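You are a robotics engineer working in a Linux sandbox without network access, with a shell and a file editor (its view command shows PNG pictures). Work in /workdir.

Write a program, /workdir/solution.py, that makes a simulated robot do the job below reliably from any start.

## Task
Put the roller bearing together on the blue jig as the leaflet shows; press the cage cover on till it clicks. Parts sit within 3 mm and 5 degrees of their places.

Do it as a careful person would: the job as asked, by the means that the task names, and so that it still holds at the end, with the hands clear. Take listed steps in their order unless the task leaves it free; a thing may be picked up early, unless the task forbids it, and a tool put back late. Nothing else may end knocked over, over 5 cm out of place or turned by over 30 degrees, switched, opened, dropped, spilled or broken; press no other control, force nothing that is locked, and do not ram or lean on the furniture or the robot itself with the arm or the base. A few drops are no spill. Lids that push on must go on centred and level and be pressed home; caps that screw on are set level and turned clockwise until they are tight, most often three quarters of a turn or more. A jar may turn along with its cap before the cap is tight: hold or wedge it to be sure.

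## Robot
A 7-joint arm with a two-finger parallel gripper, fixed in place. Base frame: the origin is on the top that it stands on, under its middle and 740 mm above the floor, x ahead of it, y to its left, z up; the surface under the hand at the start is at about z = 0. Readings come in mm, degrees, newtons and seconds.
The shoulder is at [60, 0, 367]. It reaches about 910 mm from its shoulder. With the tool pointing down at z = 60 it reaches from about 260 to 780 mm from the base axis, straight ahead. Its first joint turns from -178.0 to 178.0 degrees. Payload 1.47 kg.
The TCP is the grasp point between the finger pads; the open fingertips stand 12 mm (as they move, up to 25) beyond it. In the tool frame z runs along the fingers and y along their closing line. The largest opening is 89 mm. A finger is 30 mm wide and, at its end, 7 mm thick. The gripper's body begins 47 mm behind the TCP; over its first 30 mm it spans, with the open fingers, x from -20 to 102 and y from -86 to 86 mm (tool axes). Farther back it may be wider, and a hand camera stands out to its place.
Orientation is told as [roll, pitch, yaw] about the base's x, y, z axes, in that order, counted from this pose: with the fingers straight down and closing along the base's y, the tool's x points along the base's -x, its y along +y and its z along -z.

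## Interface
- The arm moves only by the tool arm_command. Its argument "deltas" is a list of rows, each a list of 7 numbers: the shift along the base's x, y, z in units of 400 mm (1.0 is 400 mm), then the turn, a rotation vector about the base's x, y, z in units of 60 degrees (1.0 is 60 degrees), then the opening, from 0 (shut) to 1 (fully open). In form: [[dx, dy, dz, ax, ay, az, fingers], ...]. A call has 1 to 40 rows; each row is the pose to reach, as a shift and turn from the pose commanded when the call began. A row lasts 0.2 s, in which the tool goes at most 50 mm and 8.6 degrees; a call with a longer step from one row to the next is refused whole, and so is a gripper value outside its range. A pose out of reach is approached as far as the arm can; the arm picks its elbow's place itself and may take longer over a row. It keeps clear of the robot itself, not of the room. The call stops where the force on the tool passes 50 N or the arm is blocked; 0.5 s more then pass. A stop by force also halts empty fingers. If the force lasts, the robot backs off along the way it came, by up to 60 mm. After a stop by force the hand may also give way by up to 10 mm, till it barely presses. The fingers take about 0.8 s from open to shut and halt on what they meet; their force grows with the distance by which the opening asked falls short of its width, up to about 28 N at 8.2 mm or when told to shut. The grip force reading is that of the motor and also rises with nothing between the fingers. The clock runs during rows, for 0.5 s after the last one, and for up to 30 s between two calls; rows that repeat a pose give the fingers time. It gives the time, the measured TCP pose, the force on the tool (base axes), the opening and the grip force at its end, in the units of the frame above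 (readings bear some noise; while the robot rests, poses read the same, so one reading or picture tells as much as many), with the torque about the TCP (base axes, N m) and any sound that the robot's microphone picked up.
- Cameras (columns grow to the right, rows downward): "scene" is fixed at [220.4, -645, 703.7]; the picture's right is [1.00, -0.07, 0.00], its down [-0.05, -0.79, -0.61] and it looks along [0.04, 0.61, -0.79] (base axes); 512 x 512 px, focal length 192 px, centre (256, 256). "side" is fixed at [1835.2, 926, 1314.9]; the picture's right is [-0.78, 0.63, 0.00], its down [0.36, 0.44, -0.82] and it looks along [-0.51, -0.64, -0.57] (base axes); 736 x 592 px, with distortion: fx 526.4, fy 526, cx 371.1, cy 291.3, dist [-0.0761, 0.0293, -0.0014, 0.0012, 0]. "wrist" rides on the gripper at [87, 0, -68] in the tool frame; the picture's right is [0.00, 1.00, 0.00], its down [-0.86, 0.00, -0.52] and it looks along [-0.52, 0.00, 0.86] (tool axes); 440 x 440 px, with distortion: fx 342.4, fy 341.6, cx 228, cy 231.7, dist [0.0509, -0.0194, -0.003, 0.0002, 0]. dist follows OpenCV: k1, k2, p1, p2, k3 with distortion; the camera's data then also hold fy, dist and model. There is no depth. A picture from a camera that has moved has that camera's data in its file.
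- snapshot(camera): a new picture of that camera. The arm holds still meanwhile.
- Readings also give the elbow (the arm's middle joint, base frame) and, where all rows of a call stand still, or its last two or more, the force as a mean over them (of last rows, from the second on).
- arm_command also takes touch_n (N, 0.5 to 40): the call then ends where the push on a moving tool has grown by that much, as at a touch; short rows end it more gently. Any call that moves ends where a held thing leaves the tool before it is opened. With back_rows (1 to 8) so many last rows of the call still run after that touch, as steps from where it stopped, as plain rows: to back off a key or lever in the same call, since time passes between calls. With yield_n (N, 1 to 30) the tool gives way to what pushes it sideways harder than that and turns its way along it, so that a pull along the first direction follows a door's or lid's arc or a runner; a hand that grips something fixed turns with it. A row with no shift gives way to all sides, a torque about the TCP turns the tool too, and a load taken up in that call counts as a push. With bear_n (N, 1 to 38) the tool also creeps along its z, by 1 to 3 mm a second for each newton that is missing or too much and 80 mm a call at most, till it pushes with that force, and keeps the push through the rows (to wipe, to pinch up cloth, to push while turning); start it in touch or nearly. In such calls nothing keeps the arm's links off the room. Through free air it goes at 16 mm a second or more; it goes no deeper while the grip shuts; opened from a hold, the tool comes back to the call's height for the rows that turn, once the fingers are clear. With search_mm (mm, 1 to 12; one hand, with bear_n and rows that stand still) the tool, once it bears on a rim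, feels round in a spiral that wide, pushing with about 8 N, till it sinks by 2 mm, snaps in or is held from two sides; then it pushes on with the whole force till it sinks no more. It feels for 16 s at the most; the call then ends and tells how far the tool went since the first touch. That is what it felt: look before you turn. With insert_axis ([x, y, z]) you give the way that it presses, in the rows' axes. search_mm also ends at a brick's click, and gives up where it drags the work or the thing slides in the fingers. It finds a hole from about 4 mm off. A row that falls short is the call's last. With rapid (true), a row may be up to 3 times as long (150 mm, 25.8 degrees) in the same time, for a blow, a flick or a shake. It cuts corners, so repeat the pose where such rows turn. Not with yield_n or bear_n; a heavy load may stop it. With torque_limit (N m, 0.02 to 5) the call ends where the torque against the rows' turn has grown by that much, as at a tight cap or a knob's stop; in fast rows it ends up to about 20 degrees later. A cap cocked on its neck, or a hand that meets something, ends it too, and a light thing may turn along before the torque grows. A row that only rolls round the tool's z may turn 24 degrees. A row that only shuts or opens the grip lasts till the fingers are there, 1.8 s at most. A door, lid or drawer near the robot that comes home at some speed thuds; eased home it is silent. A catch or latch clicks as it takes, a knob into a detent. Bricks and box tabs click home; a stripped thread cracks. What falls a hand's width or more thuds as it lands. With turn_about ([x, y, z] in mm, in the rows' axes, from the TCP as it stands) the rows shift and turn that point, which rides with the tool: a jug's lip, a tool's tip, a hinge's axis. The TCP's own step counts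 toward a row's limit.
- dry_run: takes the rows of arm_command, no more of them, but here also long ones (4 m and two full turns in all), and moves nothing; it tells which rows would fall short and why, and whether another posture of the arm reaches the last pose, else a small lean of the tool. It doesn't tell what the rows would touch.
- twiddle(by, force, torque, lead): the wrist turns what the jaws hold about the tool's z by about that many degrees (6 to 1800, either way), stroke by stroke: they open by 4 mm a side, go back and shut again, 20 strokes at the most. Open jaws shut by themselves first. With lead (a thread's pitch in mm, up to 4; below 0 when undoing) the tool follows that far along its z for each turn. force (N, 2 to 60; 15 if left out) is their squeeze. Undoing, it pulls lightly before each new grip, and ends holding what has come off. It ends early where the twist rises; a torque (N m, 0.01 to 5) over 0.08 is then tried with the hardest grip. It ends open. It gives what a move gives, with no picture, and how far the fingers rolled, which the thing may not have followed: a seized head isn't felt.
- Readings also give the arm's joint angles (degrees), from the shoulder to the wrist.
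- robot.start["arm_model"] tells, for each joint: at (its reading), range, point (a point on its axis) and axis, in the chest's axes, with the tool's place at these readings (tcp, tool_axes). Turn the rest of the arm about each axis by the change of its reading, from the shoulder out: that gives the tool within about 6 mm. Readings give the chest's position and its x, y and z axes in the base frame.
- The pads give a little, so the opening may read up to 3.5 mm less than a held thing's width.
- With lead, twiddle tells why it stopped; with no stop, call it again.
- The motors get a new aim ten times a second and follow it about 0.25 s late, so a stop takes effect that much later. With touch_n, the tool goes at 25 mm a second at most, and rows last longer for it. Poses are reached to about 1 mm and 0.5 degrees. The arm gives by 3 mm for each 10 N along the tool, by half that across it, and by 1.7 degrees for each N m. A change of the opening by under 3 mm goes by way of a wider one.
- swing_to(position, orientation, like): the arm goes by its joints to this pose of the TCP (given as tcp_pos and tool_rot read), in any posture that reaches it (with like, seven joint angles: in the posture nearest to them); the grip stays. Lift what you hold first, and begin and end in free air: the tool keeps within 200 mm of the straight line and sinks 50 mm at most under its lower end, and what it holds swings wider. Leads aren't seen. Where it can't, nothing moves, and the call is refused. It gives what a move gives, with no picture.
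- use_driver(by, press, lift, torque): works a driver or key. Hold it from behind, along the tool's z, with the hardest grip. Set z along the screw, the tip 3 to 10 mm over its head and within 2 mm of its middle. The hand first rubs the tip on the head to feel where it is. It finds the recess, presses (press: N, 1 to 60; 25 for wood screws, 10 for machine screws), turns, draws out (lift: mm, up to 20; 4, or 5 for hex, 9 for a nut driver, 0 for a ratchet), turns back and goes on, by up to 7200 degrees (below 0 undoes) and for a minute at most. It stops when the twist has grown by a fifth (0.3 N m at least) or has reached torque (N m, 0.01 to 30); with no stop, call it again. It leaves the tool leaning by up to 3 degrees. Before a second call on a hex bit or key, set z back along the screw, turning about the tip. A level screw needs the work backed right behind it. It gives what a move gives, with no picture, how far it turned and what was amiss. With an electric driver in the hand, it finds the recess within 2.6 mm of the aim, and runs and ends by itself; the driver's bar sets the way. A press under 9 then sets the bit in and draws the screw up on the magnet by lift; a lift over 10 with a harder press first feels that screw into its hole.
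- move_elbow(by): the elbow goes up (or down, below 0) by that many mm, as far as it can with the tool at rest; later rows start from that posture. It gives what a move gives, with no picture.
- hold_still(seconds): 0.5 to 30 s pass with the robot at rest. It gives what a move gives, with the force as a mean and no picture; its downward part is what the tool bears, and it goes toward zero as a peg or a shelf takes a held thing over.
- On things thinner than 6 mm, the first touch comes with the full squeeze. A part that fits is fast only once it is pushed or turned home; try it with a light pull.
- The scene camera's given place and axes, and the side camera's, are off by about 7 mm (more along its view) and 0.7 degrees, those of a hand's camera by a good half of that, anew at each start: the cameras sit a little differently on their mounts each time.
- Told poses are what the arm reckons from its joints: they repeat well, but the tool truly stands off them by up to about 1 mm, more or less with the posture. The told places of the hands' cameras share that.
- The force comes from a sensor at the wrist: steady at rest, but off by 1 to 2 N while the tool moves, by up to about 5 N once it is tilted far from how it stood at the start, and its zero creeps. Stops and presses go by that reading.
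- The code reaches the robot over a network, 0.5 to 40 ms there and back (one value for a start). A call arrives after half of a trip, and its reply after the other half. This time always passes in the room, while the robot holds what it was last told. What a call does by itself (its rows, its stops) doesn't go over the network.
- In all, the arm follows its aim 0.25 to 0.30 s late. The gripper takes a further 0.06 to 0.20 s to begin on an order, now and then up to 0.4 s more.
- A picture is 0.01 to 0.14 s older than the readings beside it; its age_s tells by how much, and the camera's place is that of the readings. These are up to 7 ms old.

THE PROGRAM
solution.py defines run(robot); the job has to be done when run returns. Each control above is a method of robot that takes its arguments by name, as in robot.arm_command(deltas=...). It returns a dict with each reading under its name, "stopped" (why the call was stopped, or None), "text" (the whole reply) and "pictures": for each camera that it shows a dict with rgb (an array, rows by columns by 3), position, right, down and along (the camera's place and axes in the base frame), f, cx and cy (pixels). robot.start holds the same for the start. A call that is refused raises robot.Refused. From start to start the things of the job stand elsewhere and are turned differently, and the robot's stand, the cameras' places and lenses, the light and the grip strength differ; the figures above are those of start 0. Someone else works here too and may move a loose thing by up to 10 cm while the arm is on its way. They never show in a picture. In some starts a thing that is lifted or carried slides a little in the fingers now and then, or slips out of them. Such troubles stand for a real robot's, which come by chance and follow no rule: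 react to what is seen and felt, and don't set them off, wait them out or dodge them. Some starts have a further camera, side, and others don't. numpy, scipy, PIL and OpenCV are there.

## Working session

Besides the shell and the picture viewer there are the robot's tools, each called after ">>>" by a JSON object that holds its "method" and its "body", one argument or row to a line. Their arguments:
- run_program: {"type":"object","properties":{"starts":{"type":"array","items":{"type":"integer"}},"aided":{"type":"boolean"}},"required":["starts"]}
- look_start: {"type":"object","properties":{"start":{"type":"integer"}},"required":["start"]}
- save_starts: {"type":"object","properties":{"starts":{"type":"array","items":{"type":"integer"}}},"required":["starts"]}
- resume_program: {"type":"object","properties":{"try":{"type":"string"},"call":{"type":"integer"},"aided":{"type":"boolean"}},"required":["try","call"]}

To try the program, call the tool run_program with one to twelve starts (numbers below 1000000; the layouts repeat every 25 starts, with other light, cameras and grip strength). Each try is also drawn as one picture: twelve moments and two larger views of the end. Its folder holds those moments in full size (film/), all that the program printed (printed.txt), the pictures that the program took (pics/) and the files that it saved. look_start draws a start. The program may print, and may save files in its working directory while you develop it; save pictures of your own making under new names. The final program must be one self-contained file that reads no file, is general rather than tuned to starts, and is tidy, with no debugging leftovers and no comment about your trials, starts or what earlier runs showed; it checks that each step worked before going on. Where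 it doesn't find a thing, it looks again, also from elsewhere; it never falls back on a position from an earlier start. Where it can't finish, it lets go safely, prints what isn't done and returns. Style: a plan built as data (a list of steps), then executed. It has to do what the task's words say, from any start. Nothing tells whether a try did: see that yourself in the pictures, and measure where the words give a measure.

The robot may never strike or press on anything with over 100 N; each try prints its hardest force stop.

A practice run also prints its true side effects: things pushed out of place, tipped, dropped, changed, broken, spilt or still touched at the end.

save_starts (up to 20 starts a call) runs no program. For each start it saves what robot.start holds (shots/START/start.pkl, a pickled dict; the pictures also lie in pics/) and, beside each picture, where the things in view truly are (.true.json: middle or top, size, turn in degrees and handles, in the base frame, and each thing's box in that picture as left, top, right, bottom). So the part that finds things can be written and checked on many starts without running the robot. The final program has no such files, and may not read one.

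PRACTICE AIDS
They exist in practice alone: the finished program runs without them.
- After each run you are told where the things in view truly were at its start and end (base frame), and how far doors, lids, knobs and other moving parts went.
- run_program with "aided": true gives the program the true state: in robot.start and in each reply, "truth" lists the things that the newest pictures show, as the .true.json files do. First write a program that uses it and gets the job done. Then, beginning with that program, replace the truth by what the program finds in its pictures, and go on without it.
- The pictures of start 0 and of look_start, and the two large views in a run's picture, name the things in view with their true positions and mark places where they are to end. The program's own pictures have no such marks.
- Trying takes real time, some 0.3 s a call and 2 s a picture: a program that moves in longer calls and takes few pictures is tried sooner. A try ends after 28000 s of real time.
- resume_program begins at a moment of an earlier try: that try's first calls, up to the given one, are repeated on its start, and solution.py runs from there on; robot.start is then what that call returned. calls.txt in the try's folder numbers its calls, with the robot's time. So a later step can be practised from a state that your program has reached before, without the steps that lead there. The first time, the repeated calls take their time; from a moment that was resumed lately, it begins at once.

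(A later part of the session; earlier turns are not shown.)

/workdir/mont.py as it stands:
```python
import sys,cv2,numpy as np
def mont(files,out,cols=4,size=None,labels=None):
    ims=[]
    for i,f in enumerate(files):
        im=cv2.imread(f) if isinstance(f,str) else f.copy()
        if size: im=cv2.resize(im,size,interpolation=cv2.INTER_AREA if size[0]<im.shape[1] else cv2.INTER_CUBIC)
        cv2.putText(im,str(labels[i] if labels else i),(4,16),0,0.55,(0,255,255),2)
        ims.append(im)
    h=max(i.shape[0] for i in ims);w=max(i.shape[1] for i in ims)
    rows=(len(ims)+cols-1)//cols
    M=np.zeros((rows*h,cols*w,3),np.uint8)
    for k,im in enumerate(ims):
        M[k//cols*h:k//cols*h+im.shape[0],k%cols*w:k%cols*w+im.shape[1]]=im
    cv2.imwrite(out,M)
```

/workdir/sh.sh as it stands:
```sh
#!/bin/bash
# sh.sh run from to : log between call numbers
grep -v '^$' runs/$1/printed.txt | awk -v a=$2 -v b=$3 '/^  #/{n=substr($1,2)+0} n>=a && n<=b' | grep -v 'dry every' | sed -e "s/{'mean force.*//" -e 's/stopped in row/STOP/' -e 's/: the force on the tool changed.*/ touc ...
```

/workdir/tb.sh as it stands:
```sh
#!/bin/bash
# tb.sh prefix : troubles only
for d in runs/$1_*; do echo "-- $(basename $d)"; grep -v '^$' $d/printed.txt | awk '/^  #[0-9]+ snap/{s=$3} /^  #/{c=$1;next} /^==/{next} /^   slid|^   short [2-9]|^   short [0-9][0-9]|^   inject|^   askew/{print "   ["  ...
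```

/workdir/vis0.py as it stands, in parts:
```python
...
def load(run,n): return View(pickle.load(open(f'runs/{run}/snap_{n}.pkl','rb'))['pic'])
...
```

>>> {"method": "run_program", "body": {
  "starts": [429,442,443,444,445,447,448,449,450,452,453,455],
  "aided": true
}}

```text
start 429: the program ran to its end; ended at 526 s after 436 calls; force stops 0; side effects: none; picture: runs/037_start429/film.png
truly, at the start (base frame, mm): flat steel ring middle [655.0, 271.0, 21.0], turned 49.0 degrees; pronged cage middle [251.0, 129.0, 11.0], turned 0.0 degrees; ribbed inner ring middle [522.0, 314.0, 11.0], turned -90.0 degrees; large outer ring middle [571.0, 443.0, 14.0], turned 137.0 degrees; bearing roller middle [581.0, 72.0, 9.0], turned -156.0 degrees; bearing roller middle [419.0, 234.0, 9.0], turned 82.0 degrees; bearing roller middle [554.0, 35.0, 9.0], turned -23.0 degrees; bearing roller middle [723.0, 157.0, 9.0], turned 145.0 degrees; bearing roller middle [366.0, 190.0, 9.0], turned 154.0 degrees; bearing roller middle [494.0, -134.0, 9.0], turned 48.0 degrees; bearing roller middle [308.0, 27.0, 13.0], turned 114.0 degrees; bearing roller middle [361.0, 254.0, 9.0], turned -24.0 degrees; cage cover middle [730.0, 359.0, 20.0], turned 49.0 degrees; leaflet middle [300.0, 436.0, 133.0], turned 43.0 degrees; ring rest middle [697.0, 321.0, 9.0], turned 49.0 degrees
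truly, at the end (base frame, mm): flat steel ring middle [524.0, 184.0, 25.0], turned 3.0 degrees; pronged cage middle [523.0, 184.0, 33.0], turned -45.0 degrees; ribbed inner ring middle [523.0, 184.0, 38.0], turned -150.0 degrees; large outer ring middle [523.0, 185.0, 36.0], turned 38.0 degrees; bearing roller middle [497.0, 158.0, 36.0], turned 172.0 degrees; bearing roller middle [560.0, 184.0, 36.0], turned 124.0 degrees; bearing roller middle [497.0, 210.0, 36.0], turned -22.0 degrees; bearing roller middle [523.0, 148.0, 36.0], turned 126.0 degrees; bearing roller middle [523.0, 222.0, 36.0], turned 125.0 degrees; bearing roller middle [486.0, 184.0, 36.0], turned 153.0 degrees; bearing roller middle [549.0, 158.0, 36.0], turned 145.0 degrees; bearing roller middle [549.0, 210.0, 36.0], turned -112.0 degrees; cage cover middle [523.0, 184.0, 47.0], turned 12.0 degrees; shallow tray middle [360.0, 20.0, 6.0], turned 48.0 degrees; leaflet middle [300.0, 436.0, 133.0], turned 43.0 degrees; ring rest middle [697.0, 321.0, 9.0], turned 49.0 degrees

start 442: the program ran to its end; ended at 514 s after 441 calls; force stops 0; side effects: none; picture: runs/037_start442/film.png
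truly, at the start (base frame, mm): flat steel ring middle [709.0, 256.0, 21.0], turned 12.0 degrees; pronged cage middle [239.0, 2.0, 11.0], turned 150.0 degrees; ribbed inner ring middle [717.0, 61.0, 11.0], turned 159.0 degrees; large outer ring middle [641.0, 472.0, 14.0], turned -50.0 degrees; bearing roller middle [402.0, -66.0, 13.0], turned 141.0 degrees; bearing roller middle [381.0, 231.0, 9.0], turned -137.0 degrees; bearing roller middle [438.0, 126.0, 9.0], turned -154.0 degrees; bearing roller middle [472.0, 362.0, 9.0], turned -40.0 degrees; bearing roller middle [449.0, -9.0, 13.0], turned -78.0 degrees; bearing roller middle [304.0, 111.0, 9.0], turned 90.0 degrees; bearing roller middle [268.0, -84.0, 9.0], turned 127.0 degrees; bearing roller middle [484.0, -51.0, 13.0], turned -10.0 degrees; cage cover middle [822.0, 279.0, 20.0], turned 12.0 degrees; leaflet middle [285.0, 353.0, 133.0], turned 45.0 degrees; shallow tray middle [451.0, -47.0, 6.0], turned 37.0 degrees
truly, at the end (base frame, mm): flat steel ring middle [559.0, 149.0, 25.0], turned -2.0 degrees; pronged cage middle [560.0, 149.0, 33.0], turned 135.0 degrees; ribbed inner ring middle [559.0, 148.0, 38.0], turned 159.0 degrees; large outer ring middle [559.0, 148.0, 36.0], turned -170.0 degrees; bearing roller middle [533.0, 122.0, 36.0], turned 146.0 degrees; bearing roller middle [522.0, 149.0, 36.0], turned -112.0 degrees; cage cover middle [560.0, 149.0, 47.0], turned 49.0 degrees; shallow tray middle [451.0, -47.0, 6.0], turned 37.0 degrees; leaflet middle [285.0, 353.0, 133.0], turned 45.0 degrees; ring rest middle [773.0, 269.0, 9.0], turned 12.0 degrees

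start 443: the program ran to its end; ended at 522 s after 441 calls; force stops 0; side effects: none; picture: runs/037_start443/film.png
truly, at the start (base frame, mm): flat steel ring middle [315.0, -23.0, 21.0], turned -143.0 degrees; pronged cage middle [672.0, 102.0, 11.0], turned 62.0 degrees; ribbed inner ring middle [515.0, -46.0, 11.0], turned 19.0 degrees; large outer ring middle [342.0, -333.0, 14.0], turned -19.0 degrees; bearing roller middle [630.0, 459.0, 9.0], turned -107.0 degrees; bearing roller middle [600.0, 32.0, 9.0], turned -127.0 degrees; bearing roller middle [733.0, 196.0, 9.0], turned 117.0 degrees; bearing roller middle [408.0, 182.0, 9.0], turned 98.0 degrees; bearing roller middle [547.0, 460.0, 9.0], turned 156.0 degrees; bearing roller middle [739.0, 348.0, 9.0], turned -108.0 degrees; bearing roller middle [548.0, 21.0, 9.0], turned 35.0 degrees; bearing roller middle [324.0, 185.0, 9.0], turned 169.0 degrees; cage cover middle [223.0, -92.0, 20.0], turned -143.0 degrees; shallow tray middle [578.0, 235.0, 6.0], turned -135.0 degrees; leaflet middle [673.0, -158.0, 133.0], turned -133.0 degrees; ring rest middle [263.0, -62.0, 9.0], turned -143.0 degrees
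truly, at the end (base frame, mm): flat steel ring middle [432.0, 64.0, 25.0], turned -143.0 degrees; pronged cage middle [432.0, 64.0, 33.0], turned 46.0 degrees; ribbed inner ring middle [431.0, 64.0, 38.0], turned 18.0 degrees; large outer ring middle [433.0, 64.0, 36.0], turned 30.0 degrees; bearing roller middle [406.0, 38.0, 36.0], turned 164.0 degrees; bearing roller middle [394.0, 64.0, 36.0], turned -35.0 degrees; bearing roller middle [458.0, 39.0, 36.0], turned 148.0 degrees; bearing roller middle [405.0, 91.0, 36.0], turned -170.0 degrees; bearing roller middle [432.0, 27.0, 36.0], turned 109.0 degrees; bearing roller middle [468.0, 65.0, 36.0], turned -49.0 degrees; bearing roller middle [457.0, 91.0, 36.0], turned 20.0 degrees; bearing roller middle [431.0, 102.0, 36.0], turned 140.0 degrees; cage cover middle [432.0, 64.0, 47.0], turned -90.0 degrees; ring rest middle [263.0, -62.0, 9.0], turned -143.0 degrees; shallow tray middle [578.0, 235.0, 6.0], turned -135.0 degrees; leaflet middle [673.0, -158.0, 133.0], turned -133.0 degrees

start 444: the program ran to its end; ended at 506 s after 423 calls; force stops 0; side effects: none; picture: runs/037_start444/film.png
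truly, at the start (base frame, mm): flat steel ring middle [681.0, 304.0, 21.0], turned 43.0 degrees; pronged cage middle [401.0, 272.0, 11.0], turned -56.0 degrees; ribbed inner ring middle [569.0, 30.0, 11.0], turned -55.0 degrees; large outer ring middle [569.0, 384.0, 14.0], turned 38.0 degrees; bearing roller middle [313.0, 227.0, 9.0], turned -74.0 degrees; bearing roller middle [276.0, -24.0, 13.0], turned -125.0 degrees; bearing roller middle [316.0, 150.0, 9.0], turned 11.0 degrees; bearing roller middle [306.0, -61.0, 13.0], turned -137.0 degrees; bearing roller middle [313.0, -165.0, 9.0], turned 15.0 degrees; bearing roller middle [384.0, 12.0, 13.0], turned 48.0 degrees; bearing roller middle [588.0, -109.0, 9.0], turned 73.0 degrees; bearing roller middle [695.0, 167.0, 9.0], turned 143.0 degrees; cage cover middle [765.0, 383.0, 20.0], turned 43.0 degrees; shallow tray middle [353.0, 24.0, 6.0], turned 54.0 degrees
truly, at the end (base frame, mm): flat steel ring middle [523.0, 184.0, 25.0], turned 13.0 degrees; pronged cage middle [524.0, 184.0, 33.0], turned -90.0 degrees; ribbed inner ring middle [524.0, 184.0, 38.0], turned -55.0 degrees; large outer ring middle [523.0, 185.0, 36.0], turned -7.0 degrees; bearing roller middle [498.0, 210.0, 36.0], turned -74.0 degrees; bearing roller middle [550.0, 158.0, 36.0], turned -61.0 degrees; bearing roller middle [525.0, 221.0, 36.0], turned -19.0 degrees; bearing roller middle [561.0, 184.0, 36.0], turned -33.0 degrees; bearing roller middle [487.0, 184.0, 36.0], turned 135.0 degrees; bearing roller middle [551.0, 210.0, 36.0], turned 3.0 degrees; bearing roller middle [524.0, 147.0, 36.0], turned 88.0 degrees; bearing roller middle [498.0, 158.0, 36.0], turned 82.0 degrees; cage cover middle [524.0, 184.0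, 47.0], turned 80.0 degrees; shallow tray middle [353.0, 24.0, 6.0], turned 54.0 degrees; leaflet middle [262.0, 407.0, 133.0], turned 44.0 degrees; ring rest middle [729.0, 348.0, 9.0], turned 43.0 degrees

start 445: the program ran to its end; ended at 571 s after 469 calls; force stops 0; side effects: none; picture: runs/037_start445/film.png
truly, at the start (base frame, mm): flat steel ring middle [322.0, -101.0, 21.0], turned -120.0 degrees; pronged cage middle [643.0, 66.0, 11.0], turned -135.0 degrees; ribbed inner ring middle [577.0, -30.0, 11.0], turned -112.0 degrees; large outer ring middle [360.0, -337.0, 14.0], turned 139.0 degrees; bearing roller middle [615.0, 201.0, 13.0], turned 34.0 degrees; bearing roller middle [738.0, 263.0, 9.0], turned -93.0 degrees; bearing roller middle [776.0, 120.0, 9.0], turned -88.0 degrees; bearing roller middle [514.0, 356.0, 9.0], turned 47.0 degrees; bearing roller middle [679.0, 156.0, 9.0], turned 86.0 degrees; bearing roller middle [545.0, 318.0, 9.0], turned 142.0 degrees; bearing roller middle [380.0, -27.0, 9.0], turned -124.0 degrees; bearing roller middle [398.0, 195.0, 9.0], turned 124.0 degrees; cage cover middle [265.0, -201.0, 20.0], turned -120.0 degrees; shallow tray middle [581.0, 217.0, 6.0], turned -132.0 degrees
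truly, at the end (base frame, mm): flat steel ring middle [431.0, 64.0, 25.0], turned -169.0 degrees; pronged cage middle [431.0, 64.0, 33.0], turned 180.0 degrees; ribbed inner ring middle [432.0, 64.0, 38.0], turned -126.0 degrees; large outer ring middle [431.0, 63.0, 36.0], turned -162.0 degrees; bearing roller middle [458.0, 38.0, 36.0], turned 55.0 degrees; bearing roller middle [405.0, 38.0, 36.0], turned -139.0 degrees; bearing roller middle [394.0, 65.0, 36.0], turned 32.0 degrees; bearing roller middle [405.0, 90.0, 36.0], turned 48.0 degrees; bearing roller middle [469.0, 64.0, 36.0], turned 162.0 degrees; bearing roller middle [457.0, 90.0, 36.0], turned 124.0 degrees; bearing roller middle [431.0, 27.0, 36.0], turned -172.0 degrees; bearing roller middle [431.0, 101.0, 36.0], turned 79.0 degrees; cage cover middle [431.0, 64.0, 47.0], turned 23.0 degrees; shallow tray middle [581.0, 217.0, 6.0], turned -132.0 degrees; ring rest middle [290.0, -157.0, 9.0], turned -120.0 degrees; leaflet middle [665.0, -175.0, 133.0], turned -134.0 degrees

start 447: the program ran to its end; ended at 612 s after 492 calls; force stops 0; side effects: none; picture: runs/037_start447/film.png
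truly, at the start (base frame, mm): flat steel ring middle [663.0, 204.0, 21.0], turned 16.0 degrees; pronged cage middle [422.0, 187.0, 11.0], turned 110.0 degrees; ribbed inner ring middle [560.0, 311.0, 11.0], turned -176.0 degrees; large outer ring middle [642.0, 478.0, 14.0], turned -50.0 degrees; bearing roller middle [641.0, -87.0, 9.0], turned -174.0 degrees; bearing roller middle [451.0, -47.0, 13.0], turned 132.0 degrees; cage cover middle [774.0, 236.0, 20.0], turned 16.0 degrees; shallow tray middle [411.0, -54.0, 6.0], turned 45.0 degrees; ring rest middle [725.0, 222.0, 9.0], turned 16.0 degrees; leaflet middle [291.0, 346.0, 133.0], turned 45.0 degrees
truly, at the end (base frame, mm): flat steel ring middle [524.0, 113.0, 25.0], turned 1.0 degrees; pronged cage middle [524.0, 113.0, 33.0], turned -180.0 degrees; ribbed inner ring middle [524.0, 113.0, 38.0], turned 153.0 degrees; large outer ring middle [524.0, 114.0, 36.0], turned -5.0 degrees; bearing roller middle [498.0, 139.0, 36.0], turned -48.0 degrees; bearing roller middle [525.0, 76.0, 36.0], turned -159.0 degrees; bearing roller middle [487.0, 113.0, 36.0], turned -178.0 degrees; bearing roller middle [498.0, 87.0, 36.0], turned 47.0 degrees; cage cover middle [524.0, 113.0, 47.0], turned 23.0 degrees; shallow tray middle [411.0, -54.0, 6.0], turned 45.0 degrees; leaflet middle [291.0, 346.0, 133.0], turned 45.0 degrees; ring rest middle [725.0, 222.0, 9.0], turned 16.0 degrees

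start 448: the program ran to its end; ended at 561 s after 482 calls; force stops 0; side effects: none; picture: runs/037_start448/film.png
truly, at the start (base frame, mm): flat steel ring middle [771.0, 74.0, 21.0], turned 52.0 degrees; pronged cage middle [339.0, 49.0, 11.0], turned 127.0 degrees; ribbed inner ring middle [623.0, 272.0, 11.0], turned -67.0 degrees; large outer ring middle [487.0, 205.0, 14.0], turned 36.0 degrees; bearing roller middle [594.0, -67.0, 9.0], turned 74.0 degrees; bearing roller middle [570.0, -158.0, 9.0], turned 31.0 degrees; bearing roller middle [452.0, -37.0, 13.0], turned 64.0 degrees; bearing roller middle [655.0, -28.0, 9.0], turned 84.0 degrees; bearing roller middle [550.0, -115.0, 9.0], turned -1.0 degrees; bearing roller middle [535.0, -15.0, 9.0], turned -95.0 degrees; bearing roller middle [394.0, -248.0, 9.0], turned -22.0 degrees; cage cover middle [842.0, 165.0, 20.0], turned 52.0 degrees; leaflet middle [377.0, 362.0, 133.0], turned 45.0 degrees; shallow tray middle [412.0, -93.0, 6.0], turned 45.0 degrees
truly, at the end (base frame, mm): flat steel ring middle [559.0, 78.0, 25.0], turned 51.0 degrees; pronged cage middle [560.0, 78.0, 33.0], turned 134.0 degrees; ribbed inner ring middle [559.0, 78.0, 38.0], turned -97.0 degrees; large outer ring middle [560.0, 79.0, 36.0], turned 51.0 degrees; bearing roller middle [522.0, 79.0, 36.0], turned 131.0 degrees; bearing roller middle [533.0, 52.0, 36.0], turned -36.0 degrees; cage cover middle [560.0, 78.0, 47.0], turned 58.0 degrees; shallow tray middle [412.0, -93.0, 6.0], turned 45.0 degrees; leaflet middle [377.0, 362.0, 133.0], turned 45.0 degrees; ring rest middle [812.0, 126.0, 9.0], turned 52.0 degrees

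start 449: the program ran to its end; ended at 522 s after 434 calls; force stops 0; side effects: none; picture: runs/037_start449/film.png
truly, at the start (base frame, mm): flat steel ring middle [396.0, -227.0, 21.0], turned -8.0 degrees; pronged cage middle [348.0, 218.0, 11.0], turned 49.0 degrees; ribbed inner ring middle [303.0, -105.0, 11.0], turned 139.0 degrees; large outer ring middle [740.0, -116.0, 14.0], turned -65.0 degrees; bearing roller middle [463.0, -32.0, 9.0], turned -176.0 degrees; bearing roller middle [229.0, 304.0, 9.0], turned 83.0 degrees; bearing roller middle [454.0, 184.0, 9.0], turned 95.0 degrees; bearing roller middle [292.0, 275.0, 9.0], turned 38.0 degrees; cage cover middle [510.0, -243.0, 20.0], turned -8.0 degrees; ring rest middle [460.0, -236.0, 9.0], turned -8.0 degrees
truly, at the end (base frame, mm): flat steel ring middle [361.0, 7.0, 25.0], turned 6.0 degrees; pronged cage middle [360.0, 8.0, 33.0], turned 45.0 degrees; ribbed inner ring middle [361.0, 7.0, 38.0], turned 109.0 degrees; large outer ring middle [360.0, 8.0, 36.0], turned -49.0 degrees; bearing roller middle [334.0, 34.0, 36.0], turned -86.0 degrees; bearing roller middle [360.0, 44.0, 36.0], turned -56.0 degrees; bearing roller middle [323.0, 8.0, 36.0], turned 112.0 degrees; bearing roller middle [387.0, -19.0, 36.0], turned -115.0 degrees; bearing roller middle [360.0, -30.0, 36.0], turned -48.0 degrees; bearing roller middle [398.0, 8.0, 36.0], turned 82.0 degrees; bearing roller middle [386.0, 34.0, 36.0], turned -10.0 degrees; cage cover middle [360.0, 8.0, 47.0], turned 30.0 degrees; leaflet middle [589.0, 259.0, 133.0], turned -45.0 degrees; ring rest middle [460.0, -236.0, 9.0], turned -8.0 degrees; shallow tray middle [190.0, 154.0, 6.0], turned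 -45.0 degrees

start 450: the program ran to its end; ended at 561 s after 472 calls; force stops 0; side effects: none; picture: runs/037_start450/film.png
truly, at the start (base frame, mm): flat steel ring middle [342.0, 58.0, 21.0], turned -166.0 degrees; pronged cage middle [683.0, 149.0, 11.0], turned 43.0 degrees; ribbed inner ring middle [472.0, -74.0, 11.0], turned -85.0 degrees; large outer ring middle [429.0, -281.0, 14.0], turned -41.0 degrees; bearing roller middle [443.0, 249.0, 9.0], turned 141.0 degrees; bearing roller middle [617.0, 483.0, 9.0], turned 20.0 degrees; bearing roller middle [399.0, 187.0, 9.0], turned 133.0 degrees; bearing roller middle [615.0, 38.0, 9.0], turned -5.0 degrees; bearing roller middle [827.0, 205.0, 9.0], turned 84.0 degrees; bearing roller middle [771.0, 275.0, 9.0], turned -79.0 degrees; bearing roller middle [579.0, 61.0, 9.0], turned 32.0 degrees; bearing roller middle [596.0, 303.0, 13.0], turned 133.0 degrees; cage cover middle [230.0, 30.0, 20.0], turned -166.0 degrees; ring rest middle [279.0, 42.0, 9.0], turned -166.0 degrees; leaflet middle [729.0, -124.0, 133.0], turned -136.0 degrees; shallow tray middle [649.0, 305.0, 6.0], turned -135.0 degrees
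truly, at the end (base frame, mm): flat steel ring middle [503.0, 135.0, 25.0], turned 179.0 degrees; pronged cage middle [503.0, 135.0, 33.0], turned 45.0 degrees; ribbed inner ring middle [503.0, 134.0, 38.0], turned -70.0 degrees; large outer ring middle [503.0, 134.0, 36.0], turned 6.0 degrees; bearing roller middle [540.0, 135.0, 36.0], turned -161.0 degrees; bearing roller middle [477.0, 108.0, 36.0], turned -70.0 degrees; bearing roller middle [466.0, 135.0, 36.0], turned -170.0 degrees; bearing roller middle [477.0, 161.0, 36.0], turned 39.0 degrees; bearing roller middle [529.0, 109.0, 36.0], turned 124.0 degrees; bearing roller middle [503.0, 97.0, 36.0], turned -64.0 degrees; bearing roller middle [529.0, 161.0, 36.0], turned 58.0 degrees; cage cover middle [503.0, 135.0, 47.0], turned -159.0 degrees; ring rest middle [279.0, 42.0, 9.0], turned -166.0 degrees; shallow tray middle [649.0, 305.0, 6.0], turned -135.0 degrees; leaflet middle [729.0, -124.0, 133.0], turned -136.0 degrees

start 452: the program ran to its end; ended at 559 s after 464 calls; force stops 0; side effects: none; picture: runs/037_start452/film.png
truly, at the start (base frame, mm): flat steel ring middle [667.0, 232.0, 21.0], turned 37.0 degrees; pronged cage middle [416.0, 217.0, 11.0], turned 134.0 degrees; ribbed inner ring middle [535.0, 351.0, 11.0], turned -157.0 degrees; large outer ring middle [672.0, 459.0, 14.0], turned 49.0 degrees; bearing roller middle [607.0, 43.0, 9.0], turned -122.0 degrees; bearing roller middle [632.0, -41.0, 9.0], turned -154.0 degrees; bearing roller middle [452.0, -249.0, 9.0], turned 167.0 degrees; bearing roller middle [402.0, -95.0, 13.0], turned -123.0 degrees; cage cover middle [759.0, 301.0, 20.0], turned 37.0 degrees; shallow tray middle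 [376.0, -58.0, 6.0], turned 45.0 degrees
truly, at the end (base frame, mm): flat steel ring middle [524.0, 113.0, 25.0], turned 7.0 degrees; pronged cage middle [524.0, 113.0, 33.0], turned 91.0 degrees; ribbed inner ring middle [524.0, 113.0, 38.0], turned 173.0 degrees; large outer ring middle [525.0, 113.0, 36.0], turned 6.0 degrees; bearing roller middle [499.0, 86.0, 36.0], turned -137.0 degrees; bearing roller middle [525.0, 76.0, 36.0], turned -153.0 degrees; bearing roller middle [498.0, 139.0, 36.0], turned -120.0 degrees; bearing roller middle [487.0, 113.0, 36.0], turned -57.0 degrees; cage cover middle [524.0, 113.0, 47.0], turned 45.0 degrees; shallow tray middle [378.0, -56.0, 6.0], turned 45.0 degrees; leaflet middle [288.0, 346.0, 133.0], turned 48.0 degrees; ring rest middle [719.0, 271.0, 9.0], turned 37.0 degrees

start 453: the program ran to its end; ended at 499 s after 425 calls; force stops 0; side effects: none; picture: runs/037_start453/film.png
truly, at the start (base frame, mm): flat steel ring middle [563.0, 77.0, 21.0], turned 18.0 degrees; pronged cage middle [225.0, 355.0, 11.0], turned -122.0 degrees; ribbed inner ring middle [502.0, 358.0, 11.0], turned -130.0 degrees; large outer ring middle [699.0, 402.0, 14.0], turned 96.0 degrees; bearing roller middle [318.0, 326.0, 9.0], turned -168.0 degrees; bearing roller middle [269.0, 36.0, 9.0], turned 98.0 degrees; bearing roller middle [21.0, 366.0, 9.0], turned 112.0 degrees; bearing roller middle [212.0, 18.0, 9.0], turned 149.0 degrees; bearing roller middle [212.0, 220.0, 13.0], turned -131.0 degrees; bearing roller middle [317.0, 108.0, 9.0], turned -98.0 degrees; bearing roller middle [350.0, 72.0, 9.0], turned 2.0 degrees; bearing roller middle [386.0, 361.0, 9.0], turned 77.0 degrees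; cage cover middle [672.0, 113.0, 20.0], turned 18.0 degrees; ring rest middle [624.0, 98.0, 9.0], turned 18.0 degrees; shallow tray middle [163.0, 211.0, 6.0], turned -5.0 degrees
truly, at the end (base frame, mm): flat steel ring middle [400.0, 210.0, 25.0], turned 47.0 degrees; pronged cage middle [402.0, 210.0, 33.0], turned -136.0 degrees; ribbed inner ring middle [400.0, 210.0, 38.0], turned -131.0 degrees; large outer ring middle [401.0, 210.0, 36.0], turned -160.0 degrees; bearing roller middle [427.0, 184.0, 36.0], turned 126.0 degrees; bearing roller middle [428.0, 236.0, 36.0], turned 100.0 degrees; bearing roller middle [438.0, 210.0, 36.0], turned -86.0 degrees; bearing roller middle [402.0, 247.0, 36.0], turned 32.0 degrees; cage cover middle [402.0, 210.0, 47.0], turned 25.0 degrees; shallow tray middle [163.0, 211.0, 6.0], turned -5.0 degrees; ring rest middle [624.0, 98.0, 9.0], turned 18.0 degrees; leaflet middle [385.0, 544.0, 133.0], turned -1.0 degrees

start 455: the program ran to its end; ended at 537 s after 458 calls; force stops 0; side effects: none; picture: runs/037_start455/film.png
truly, at the start (base frame, mm): flat steel ring middle [641.0, 300.0, 21.0], turned 11.0 degrees; pronged cage middle [293.0, 234.0, 11.0], turned 113.0 degrees; ribbed inner ring middle [522.0, 379.0, 11.0], turned -113.0 degrees; large outer ring middle [590.0, 549.0, 14.0], turned 77.0 degrees; bearing roller middle [552.0, 128.0, 9.0], turned -77.0 degrees; bearing roller middle [392.0, -114.0, 9.0], turned -122.0 degrees; bearing roller middle [429.0, 83.0, 13.0], turned -140.0 degrees; bearing roller middle [406.0, 379.0, 9.0], turned -92.0 degrees; bearing roller middle [200.0, -62.0, 9.0], turned -145.0 degrees; bearing roller middle [287.0, 108.0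, 9.0], turned -94.0 degrees; bearing roller middle [388.0, 264.0, 9.0], turned 143.0 degrees; bearing roller middle [608.0, 159.0, 9.0], turned -59.0 degrees; cage cover middle [753.0, 323.0, 20.0], turned 11.0 degrees; shallow tray middle [354.0, 39.0, 6.0], turned 42.0 degrees
truly, at the end (base frame, mm): flat steel ring middle [488.0, 220.0, 25.0], turned 42.0 degrees; pronged cage middle [489.0, 220.0, 33.0], turned 135.0 degrees; ribbed inner ring middle [489.0, 220.0, 38.0], turned -113.0 degrees; large outer ring middle [489.0, 219.0, 36.0], turned 106.0 degrees; bearing roller middle [489.0, 183.0, 36.0], turned -78.0 degrees; bearing roller middle [451.0, 220.0, 36.0], turned -53.0 degrees; bearing roller middle [463.0, 247.0, 36.0], turned 144.0 degrees; bearing roller middle [462.0, 193.0, 36.0], turned -121.0 degrees; cage cover middle [489.0, 220.0, 47.0], turned 3.0 degrees; shallow tray middle [354.0, 39.0, 6.0], turned 42.0 degrees; leaflet middle [255.0, 452.0, 133.0], turned 45.0 degrees; ring rest middle [704.0, 313.0, 9.0], turned 11.0 degrees
```

```bash
cd /workdir; ./tb.sh 037 170; for d in runs/037_*; do echo $d $(grep -c "snap'" $d/printed.txt) $(grep -h '^The bearing\|^Not done\|EXCEPTION' $d/printed.txt) $(grep '^   round' $d/printed.txt); done
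```

```text
-- 037_start429
   [#120 s38]   slid [ 0.41  0.16 -0.72] [ 0.3 -0.2] 0.75
   [#394 s86]   askew large outer ring [([616.2, 491.0, 26.8, -7.6, 2.1, 0.0], 0.74)]
-- 037_start442
-- 037_start443
-- 037_start444
-- 037_start445
   [#95 s33] lay the flat steel ring over the post: the part slipped out of the fingers
   [#110 s37]   askew flat steel ring [([387.0, 1.8, 17.6, 22.9, -15.6, 0.0], 0.93)]
-- 037_start447
   [#122 s40]   askew pronged cage [([443.4, 264.1, 21.1, -0.0, -0.0, 24.7], 0.62)]
   [#133 s42] set the cage round it: the part slipped out of the fingers
   [#148 s46]   askew pronged cage [([455.0, 271.9, 21.1, -0.0, 0.0, 24.8], 0.61)]
   [#210 s57]   short 6.5
   [#311 s73]   slid [-0.02  0.   -1.17] [-0.2 -0.3] 1.0
   [#449 s97]   askew large outer ring []
-- 037_start448
   [#113 s36]   slid [-1.04 -0.06 -0.36] [ 0.1 -0.4] 0.99
   [#181 s48]   short 15.4
   [#188 s49]   short 15.5
   [#196 s50]   short 15.2
   [#204 s51]   short 17.1
   [#210 s52]   short 16.0
   [#241 s57]   short 6.4
-- 037_start449
   [#117 s38]   slid [-1.16  0.22  0.99] [-0.1 -0. ] 0.94
   [#217 s54]   slid [-0.02  0.08 -1.06] [0.1 0.2] 1.0
-- 037_start450
   [#337 s72]   short 5.81
-- 037_start452
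   [#95 s34]   slid [-0.52 -0.17 -0.74] [ 0.4 -0.1] 0.96
   [#117 s38]   slid [-0.27 -0.17  4.5 ] [-0.2 -0.1] 0.79
-- 037_start453
   [#188 s48]   short 6.4
-- 037_start455
   [#142 s42]   short 5.1
runs/037_start429 1 The bearing is assembled. round [0.4 0.5 0.4 0.3]
runs/037_start442 1 The bearing is assembled. round [ 0. 0.2 -0.1 0.2]
runs/037_start443 1 The bearing is assembled. round [0.5 0.3 0.4 0.2]
runs/037_start444 1 The bearing is assembled. round [ 0.1 -0.1 0.1 -0.2]
runs/037_start445 1 The bearing is assembled. round [0.2 0.3 0.2 0.2]
runs/037_start447 1 The bearing is assembled. round [0.1 0.2 0.2 0.1]
runs/037_start448 1 The bearing is assembled. round [0.5 0.6 0.5 0.5]
runs/037_start449 1 The bearing is assembled. round [0.2 0.3 0.1 0.4]
runs/037_start450 1 The bearing is assembled. round [0.4 1. 0.3 0.4]
runs/037_start452 1 The bearing is assembled. round [-0.2 0. 0. 0.1]
runs/037_start453 1 The bearing is assembled. round [0.1 0.3 0.1 0.1]
runs/037_start455 1 The bearing is assembled. round [0.1 0.1 0.2 0.3]
```

View /workdir/runs/037_start453/film.png

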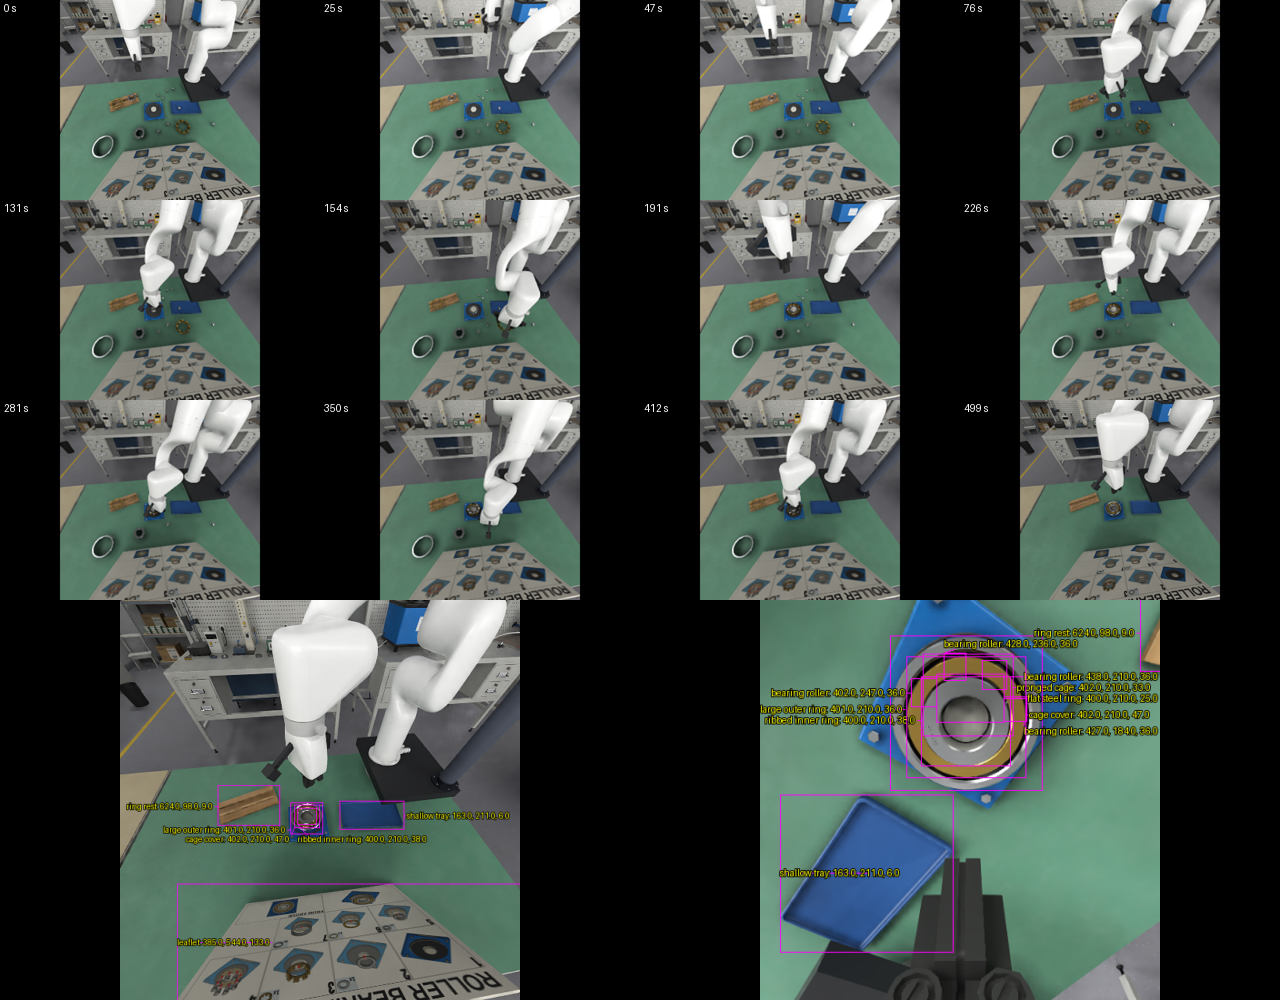

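```bash
cd /workdir; ./sh.sh 037_start448 160 222 200; cat pv.py
```

```text
  #160 7 {'touch_n': 7} t202.9 [586.7 50.5 62.6] [0.1 -0.5 -135.3] F[-2.4 -0.1 4.5] w17.7 g21.0 J[-1 37 6 113 -8 30 -33]  
   short 0.2
  #161 1  t204.3 [586.7 50.5 62.5] [0.1 -0.5 -135.4] F[-0.2 -0.3 -0.1] w23.9 g0.0 J[-1 37 6 113 -8 30 -33]  
  #162 4  t205.7 [586.7 50.7 82.8] [0.1 -0.5 -135.4] F[-0.4 0.2 -0.4] w23.9 g0.1 J[-1 34 7 114 -8 32 -34]  
  #164 4  t207.1 [532.3 47.2 157.2] [0.1 0.0 -132.2] F[-0.4 0.2 -0.1] w23.9 g0.1 J[-4 17 10 127 -5 36 -38]  
  #165 snap 45
   cage [ 1.06 -0.4  -0.63] 0.9
== stand roller 2 in a pocket
  #166 1  t208.1 [532.5 47.3 157.1] [0.1 0.0 -132.2] F[-0.5 0.1 -0.3] w29.9 g0.0 J[-4 17 10 127 -5 36 -38]  
  #169 8  t211.2 [593.9 -65.8 142.0] [-0.3 -0.2 -179.9] F[0.0 0.2 -0.4] w29.9 g0.0 J[-6 28 -1 112 1 40 -8]  
  #170 snap 46
  #171 5  t212.8 [595.4 -67.2 62.9] [-0.3 -0.2 -179.8] F[-0.3 0.5 0.1] w29.9 g0.1 J[-6 38 -1 111 1 31 -8]  
  #172 snap 47
   pin roller [-0.4 -0.2  0. ] [17.5  0.   0. ] 0.81
  #173 4  t214.2 [594.8 -67.8 45.5] [-0.3 -0.1 -179.8] F[-0.3 -0.1 0.3] w29.9 g0.0 J[-6 41 -1 110 2 29 -9]  
  #174 5 {'touch_n': 4.0} t215.8 [595.4 -67.8 35.0] [-0.3 -0.1 -179.8] F[-0.5 0.2 0.1] w29.9 g0.2 J[-7 42 -1 110 2 28 -9]  
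  #175 1  t217.0 [595.3 -67.8 35.0] [-0.3 -0.1 -179.8] F[-0.7 0.1 0.0] w17.2 g20.8 J[-7 42 -1 110 2 28 -9]  
  #176 7  t219.1 [595.3 -67.3 92.9] [-0.3 -0.1 -179.8] F[-0.1 0.0 -0.3] w17.2 g20.8 J[-6 34 -1 112 1 34 -8]  
  #178 13  t222.3 [598.2 77.3 94.2] [0.1 -0.3 -91.0] F[-0.2 -0.2 -0.7] w17.2 g21.2 J[-9 36 18 110 -18 36 -68]  
  #179 snap 48
   hold roller [-0.19 -0.    0.  ] 1.0
   cage [ 1.48 -0.32 -0.72] 0.72
  #180 4  t223.7 [598.6 77.0 82.0] [0.1 -0.3 -91.1] F[-0.3 -0.1 -0.4] w17.2 g21.0 J[-8 38 17 110 -19 35 -68]  
  #181 4 {'touch_n': 5} t225.2 [598.5 77.3 77.4] [0.0 -0.3 -91.0] F[-1.1 0.3 0.5] w17.2 g20.8 J[-8 38 17 110 -19 34 -68] STOP 4 touch
   short 15.4
  #182 4  t226.5 [598.6 77.6 92.4] [0.1 -0.3 -91.0] F[-0.4 -0.1 -0.9] w17.2 g21.1 J[-9 36 18 110 -18 36 -68]  
  #184 2  t227.5 [598.8 77.5 93.2] [0.1 -0.3 -91.0] F[-0.3 0.1 -0.5] w17.2 g21.0 J[-9 36 18 110 -18 36 -68]  
  #185 snap 49
   hold roller [-0.01 -0.01  0.  ] 1.0
   cage [ 1.53 -0.34 -0.66] 0.69
  #186 4  t228.9 [599.0 77.2 82.1] [0.1 -0.3 -91.0] F[-0.4 0.3 -0.1] w17.2 g20.4 J[-8 38 17 110 -19 35 -68]  
  #187 4  t230.3 [598.6 77.4 81.9] [0.1 -0.3 -91.0] F[-0.5 0.5 -0.5] w17.2 g20.8 J[-8 38 17 110 -19 35 -68]  
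  #188 4 {'touch_n': 5} t231.6 [598.9 77.4 77.5] [0.0 -0.3 -91.0] F[-1.1 0.2 0.3] w17.2 g20.4 J[-8 38 17 110 -19 34 -68] STOP 4 touch
   short 15.5
  #189 4  t233.0 [599.2 77.4 92.7] [0.1 -0.3 -91.0] F[-0.2 0.0 -0.7] w17.2 g20.7 J[-9 36 18 110 -18 36 -68]  
  #191 2  t233.9 [599.1 77.5 93.7] [0.1 -0.3 -91.0] F[-0.2 0.2 -0.6] w17.2 g21.0 J[-9 36 18 110 -18 36 -68]  
  #192 snap 50
   hold roller [ 0.    0.01 -0.  ] 1.0
   cage [ 1.56 -0.36 -0.58] 0.65
  #193 4  t235.4 [598.9 78.1 81.6] [0.1 -0.3 -91.1] F[-0.7 0.3 -0.4] w17.2 g21.2 J[-8 38 17 110 -19 35 -68]  
  #194 4  t236.7 [599.2 78.3 82.3] [0.1 -0.3 -91.0] F[-0.6 0.2 -0.5] w17.2 g20.6 J[-8 38 17 110 -19 35 -68]  
  #195 4  t238.1 [598.7 78.3 82.0] [0.1 -0.3 -90.6] F[-0.3 0.1 -0.1] w17.2 g21.2 J[-8 38 17 110 -19 35 -68]  
  #196 4 {'touch_n': 5} t239.4 [598.9 77.4 77.2] [0.0 -0.3 -90.5] F[-1.0 0.2 0.2] w17.2 g20.2 J[-8 38 17 110 -19 34 -68] STOP 4 touch
   short 15.2
  #197 4  t240.8 [598.6 77.3 92.5] [0.1 -0.3 -90.5] F[-0.2 0.2 -0.8] w17.2 g20.1 J[-9 36 18 110 -18 36 -69]  
  #199 2  t241.8 [598.9 75.8 93.6] [0.1 -0.3 -90.5] F[-0.5 0.1 -0.6] w17.2 g20.7 J[-9 36 18 110 -18 36 -69]  
  #200 snap 51
   hold roller [-0.02  0.    0.  ] 1.0
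   cage [ 1.32 -0.32 -0.69] 0.74
  #201 4  t243.2 [598.6 75.2 82.4] [0.1 -0.3 -90.5] F[-0.4 0.0 -0.5] w17.2 g20.9 J[-9 38 17 110 -19 35 -69]  
  #202 4  t244.6 [597.9 75.6 82.2] [0.0 -0.3 -90.5] F[-0.7 0.1 -0.2] w17.2 g21.0 J[-9 38 17 110 -19 35 -68]  
  #203 4  t245.9 [598.6 75.6 82.2] [0.0 -0.3 -91.1] F[-0.2 0.3 -0.3] w17.2 g20.9 J[-8 38 17 110 -19 35 -68]  
  #204 4 {'touch_n': 5} t247.1 [598.8 75.7 79.1] [0.0 -0.3 -91.1] F[-0.3 0.1 -0.2] w17.2 g21.3 J[-8 38 17 110 -19 35 -68] STOP 3 touch
   short 17.1
  #205 4  t248.5 [598.5 75.5 92.8] [0.0 -0.3 -91.0] F[-0.2 0.0 -0.9] w17.2 g20.6 J[-9 36 18 110 -18 36 -68]  
  #207 2  t249.5 [597.7 76.9 93.4] [0.0 -0.3 -91.0] F[0.1 0.1 -0.7] w17.2 g20.8 J[-9 36 18 110 -18 36 -68]  
  #208 snap 52
   hold roller [-0.07  0.03  0.  ] 1.0
   cage [ 1.24 -0.27 -0.68] 0.68
  #209 4  t250.9 [599.2 76.9 81.8] [0.0 -0.3 -91.1] F[-0.1 0.1 -0.5] w17.2 g21.1 J[-8 38 17 110 -19 35 -68]  
  #210 4 {'touch_n': 5} t252.2 [599.7 77.5 78.0] [0.0 -0.3 -91.0] F[-0.6 0.2 0.6] w17.2 g21.1 J[-8 38 17 110 -19 35 -68] STOP 4 touch
   short 16.0
  #211 4  t253.5 [600.4 77.7 92.4] [0.1 -0.3 -91.0] F[-0.2 0.2 -0.8] w17.2 g21.3 J[-9 37 18 110 -18 36 -68]  
  #213 2  t254.5 [598.9 78.0 93.1] [0.0 -0.3 -91.0] F[-0.4 0.4 -0.3] w17.2 g20.5 J[-9 36 18 110 -18 36 -68]  
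  #214 snap 53
   hold roller [-0.02 -0.    0.  ] 1.0
   cage [ 1.47 -0.69 -0.64] 0.76
  #215 4  t255.9 [597.8 76.8 81.8] [0.0 -0.3 -91.1] F[-0.2 0.1 -0.2] w17.2 g21.2 J[-8 38 17 110 -19 35 -68]  
  #216 4  t257.4 [597.5 76.9 81.6] [0.0 -0.3 -91.0] F[-0.5 0.3 -0.5] w17.2 g20.8 J[-8 38 17 110 -19 35 -68]  
  #217 4 {'touch_n': 5} t258.8 [597.8 77.1 74.6] [0.0 -0.3 -91.0] F[-0.4 0.2 -0.4] w17.2 g20.9 J[-8 39 17 110 -19 34 -68]  
  #218 7 {'touch_n': 7} t260.8 [597.4 77.4 62.1] [0.0 -0.3 -91.0] F[-2.3 -0.6 4.3] w17.2 g21.0 J[-8 40 16 110 -20 33 -67]  
   short 0.1
  #219 1  t262.7 [597.4 77.4 62.1] [0.0 -0.3 -91.0] F[0.0 0.2 -0.2] w24.4 g0.1 J[-8 40 16 110 -20 33 -67]  
  #220 4  t264.0 [596.7 77.6 83.2] [0.0 -0.3 -91.0] F[-0.3 0.0 -0.1] w24.4 g0.0 J[-8 37 17 110 -19 35 -68]  
  #222 4  t265.4 [558.7 37.9 157.3] [-0.1 -0.1 -90.0] F[0.2 0.5 -0.3] w24.4 g0.0 J[-17 22 22 121 -13 40 -77]  
import sys,pickle,cv2
from mont import mont
ims=[];L=[]
for a in sys.argv[1:]:
    run,ns=a.split(':')
    for n in ns.split(','):
        s=pickle.load(open(f'/workdir/runs/{run}/snap_{n}.pkl','rb')); ims.append(s['pic']['rgb'][:,:,::-1].copy()); L.append(f'{run[-8:]} {n}')
mont(ims,'v/a.png',min(4,len(ims)),labels=L)
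```

```bash
cd /workdir; cat off.py; cat t51.py; python - <<'EOF'
import pickle
s=pickle.load(open('/workdir/runs/037_start448/snap_48.pkl','rb'))
for t in s['truth']: print(t['name'],t['centre'],t.get('turn'),t.get('tilt'))
EOF
python pv.py 037_start448:45,48,53
```

```text
import glob,pickle,sys,time,os
for f in sorted(glob.glob('/workdir/src/[a-z]_*.py')): exec(open(f).read())
from mont import mont
np.set_printoptions(precision=2,suppress=True,linewidth=200)
def snap(run,n): return pickle.load(open(f'/workdir/runs/{run}/snap_{n}.pkl','rb'))
def view(run,n,mount=np.zeros(6),d=np.zeros(3)):
    s=snap(run,n); v=View(s['pic'],d,s['last']['grip_width'] if 'last' in s else s['w'],np.array(mount,float)); v.s=s; return v
SURV=sorted(os.path.basename(d) for d in glob.glob('/workdir/runs/01[34]_*'))
def nsnap(run): return len(glob.glob(f'/workdir/runs/{run}/snap_*.pkl'))
def truth(vs):
    T={}
    for v in vs:
        for t in v.s['truth'] or []: T[(t['name'],round(t['centre'][0]/12),round(t['centre'][1]/12))]=t
    out=[]
    for t in T.values():
        if not any(o['name']==t['name'] and apart(o['centre'],t['centre'])<5 for o in out): out.append(t)
    return out
def bgr(v): return v.lens['rgb'][:,:,::-1].copy()
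def runcal(run,z=None,verbose=True):
    vs=[view(run,n) for n in range(1,32)]
    d=np.mean([v.told_pos-v.s['last']['tcp_pos']-v.tool_axes@CAMERA_ON_TOOL for v in vs],0)
    vs=[view(run,n,d=d) for n in range(22,32)]
    j=spot_jig(vs[0]); im,sh=vs[0].on_plane(grid(at(j.top,0),200,4)); tc=np.median(im[sh>0],0)[1:]
    j,m=calibrate(vs,np.r_[j.pose[:5],jig_yaw(vs[0],j.top)],np.zeros(6),(24,12,6,3))
    import re
    L=[l for l in open(f'/workdir/runs/{run}/printed.txt') if "{'touch_n': 3}" in l]
    z=float(re.findall(r'\[([^\]]*)\]',L[0])[0].split()[2])-24-11
    j.pose[2]=z; j,m=calibrate(vs,j.pose,m,(4,2,2))
    if verbose:
        print(run,'d',d,'jig',j.pose,round(j.score,2),'mount',m)
        for v in vs:
            v.mount(m); x,s=fit_edges([v],jig_outline,j.pose,[2,2,2,0,0,1],(4,2,2)); print('  ',(x-j.pose)[[0,1,2,5]],round(s,2),v.s['last']['joint angles'])
    return d,j.pose,m,tc
def overlay(v,items,scale=2,crop=None):
    im=cv2.resize(bgr(v),None,fx=scale,fy=scale,interpolation=cv2.INTER_CUBIC)
    for o,p,col in items:
        for q in v.project(placed(o,p)[0]): cv2.circle(im,tuple(((q+.5)*scale-.5).round().astype(int)),1,col,-1)
    if crop:
        c=(v.project(items[0][1][None,:3])[0]*scale).astype(int); h=crop*scale//2; im=cv2.getRectSubPix(im,(2*h,2*h),tuple(map(float,c)))
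    return im
def events(run,pat):
    import re
    last=None; out=[]
    for l in open(f'/workdir/runs/{run}/printed.txt'):
        mm=re.match(r'\s+#\d+ snap (\d+)',l)
        if mm: last=int(mm.group(1))
        elif re.search(pat,l): out.append((last,l.strip()))
    return out
_cal={}
def cal(run):
    f=f'/workdir/runs/{run}/cal.pkl'
    if not os.path.exists(f): pickle.dump(runcal(run,verbose=False),open(f,'wb'))
    return pickle.load(open(f,'rb'))
def tr(v,name): return [t for t in v.s['truth'] or [] if name in t['name']]
from off import *
runs=[r for r in sorted(os.listdir('runs')) if r[:3] in ('032','033','035','036')]
rows=[]
for run in runs:
    ev=events(run,r'^   cage|^== lower the inner|seated ribbed')
    i=[k for k,e in enumerate(ev) if e[1].startswith('==')]
    if not i: continue
    n=ev[i[0]-1][0]; n2=[e[0] for e in ev if 'seated' in e[1]][-1]
    d,j,m,tc=cal(run); v=view(run,n,m,d); v2=view(run,n2,m,d)
    R=turn(z=Pose.of(v.tcp,v.tool_axes).yaw)[:2,:2]
    cg=max((refine(CAGE,[v],j+[0,0,22,0,0,y],[1.5,1.5,0,0,0,2],(6,3,2)) for y in (0,22)),key=lambda s:s.score)
    cg=refine(CAGE,[v],cg.pose,[1.5,1.5,0,0,0,2],(6,3,2))
    rs=[refine(ROLLER,[v],np.r_[cg.top+heading(cg.pose[5]+45*k)*PITCH,0,0,0],[1,1,0,0,0,0],(3,2)).top for k in range(8)]
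    rc=np.mean(rs,0); rr=np.mean([apart(r,rc) for r in rs])
    T=[t['centre'] for t in tr(v,'roller') if apart(t['centre'],j)<45]
    if len(T)<8: continue
    jt=np.mean([t['centre'] for t in tr(v,'flat')+tr(v2,'flat')+tr(v2,'ribbed')*2 if apart(t['centre'],j)<9],0)
    true=(np.mean(T,0)-jt)[:2]
    post,_=fit_edges([v],lambda now,view:placed(circles((19.3,0)),now),j+[0,0,11,0,0,0],[1,1,0,0,0,0],(3,2))
    rows.append(np.r_[true@R,(cg.pose-j)[:2]@R,(rc-j[:3])[:2]@R,(post-j)[:2]@R,rr])
    print(run[-3:],rows[-1],(jt-j[:3])[:2])
A=np.array(rows)
for name,e in (('none',0*A[:,:2]),('cage',A[:,2:4]),('rollers',A[:,4:6]),('cage*.6',.6*A[:,2:4]),('rollers*.7',.7*A[:,4:6]),('both',(A[:,2:4]+A[:,4:6])/2)):
    r=e-A[:,:2]; print(name,r.mean(0),r.std(0),np.linalg.norm(r,axis=1).max().round(2))
print('cage-rollers',(A[:,2:4]-A[:,4:6]).mean(0),(A[:,2:4]-A[:,4:6]).std(0))
flat steel ring [559.0, 78.0, 25.0] None 0
pronged cage [560.0, 77.0, 33.0] None 0
ribbed inner ring [623.0, 272.0, 11.0] None 0
large outer ring [487.0, 205.0, 14.0] None 0
bearing roller [598.0, 77.0, 68.0] None 0
bearing roller [570.0, -158.0, 9.0] None 0
bearing roller [586.0, 51.0, 36.0] None 0
bearing roller [655.0, -28.0, 9.0] None 0
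bearing roller [535.0, -15.0, 9.0] None 0
bearing roller [394.0, -248.0, 9.0] None 0
cage cover [843.0, 166.0, 20.0] None 0
ring rest [812.0, 126.0, 9.0] None 0
shallow tray [412.0, -93.0, 6.0] None 0
leaflet [377.0, 362.0, 133.0] None 0
```

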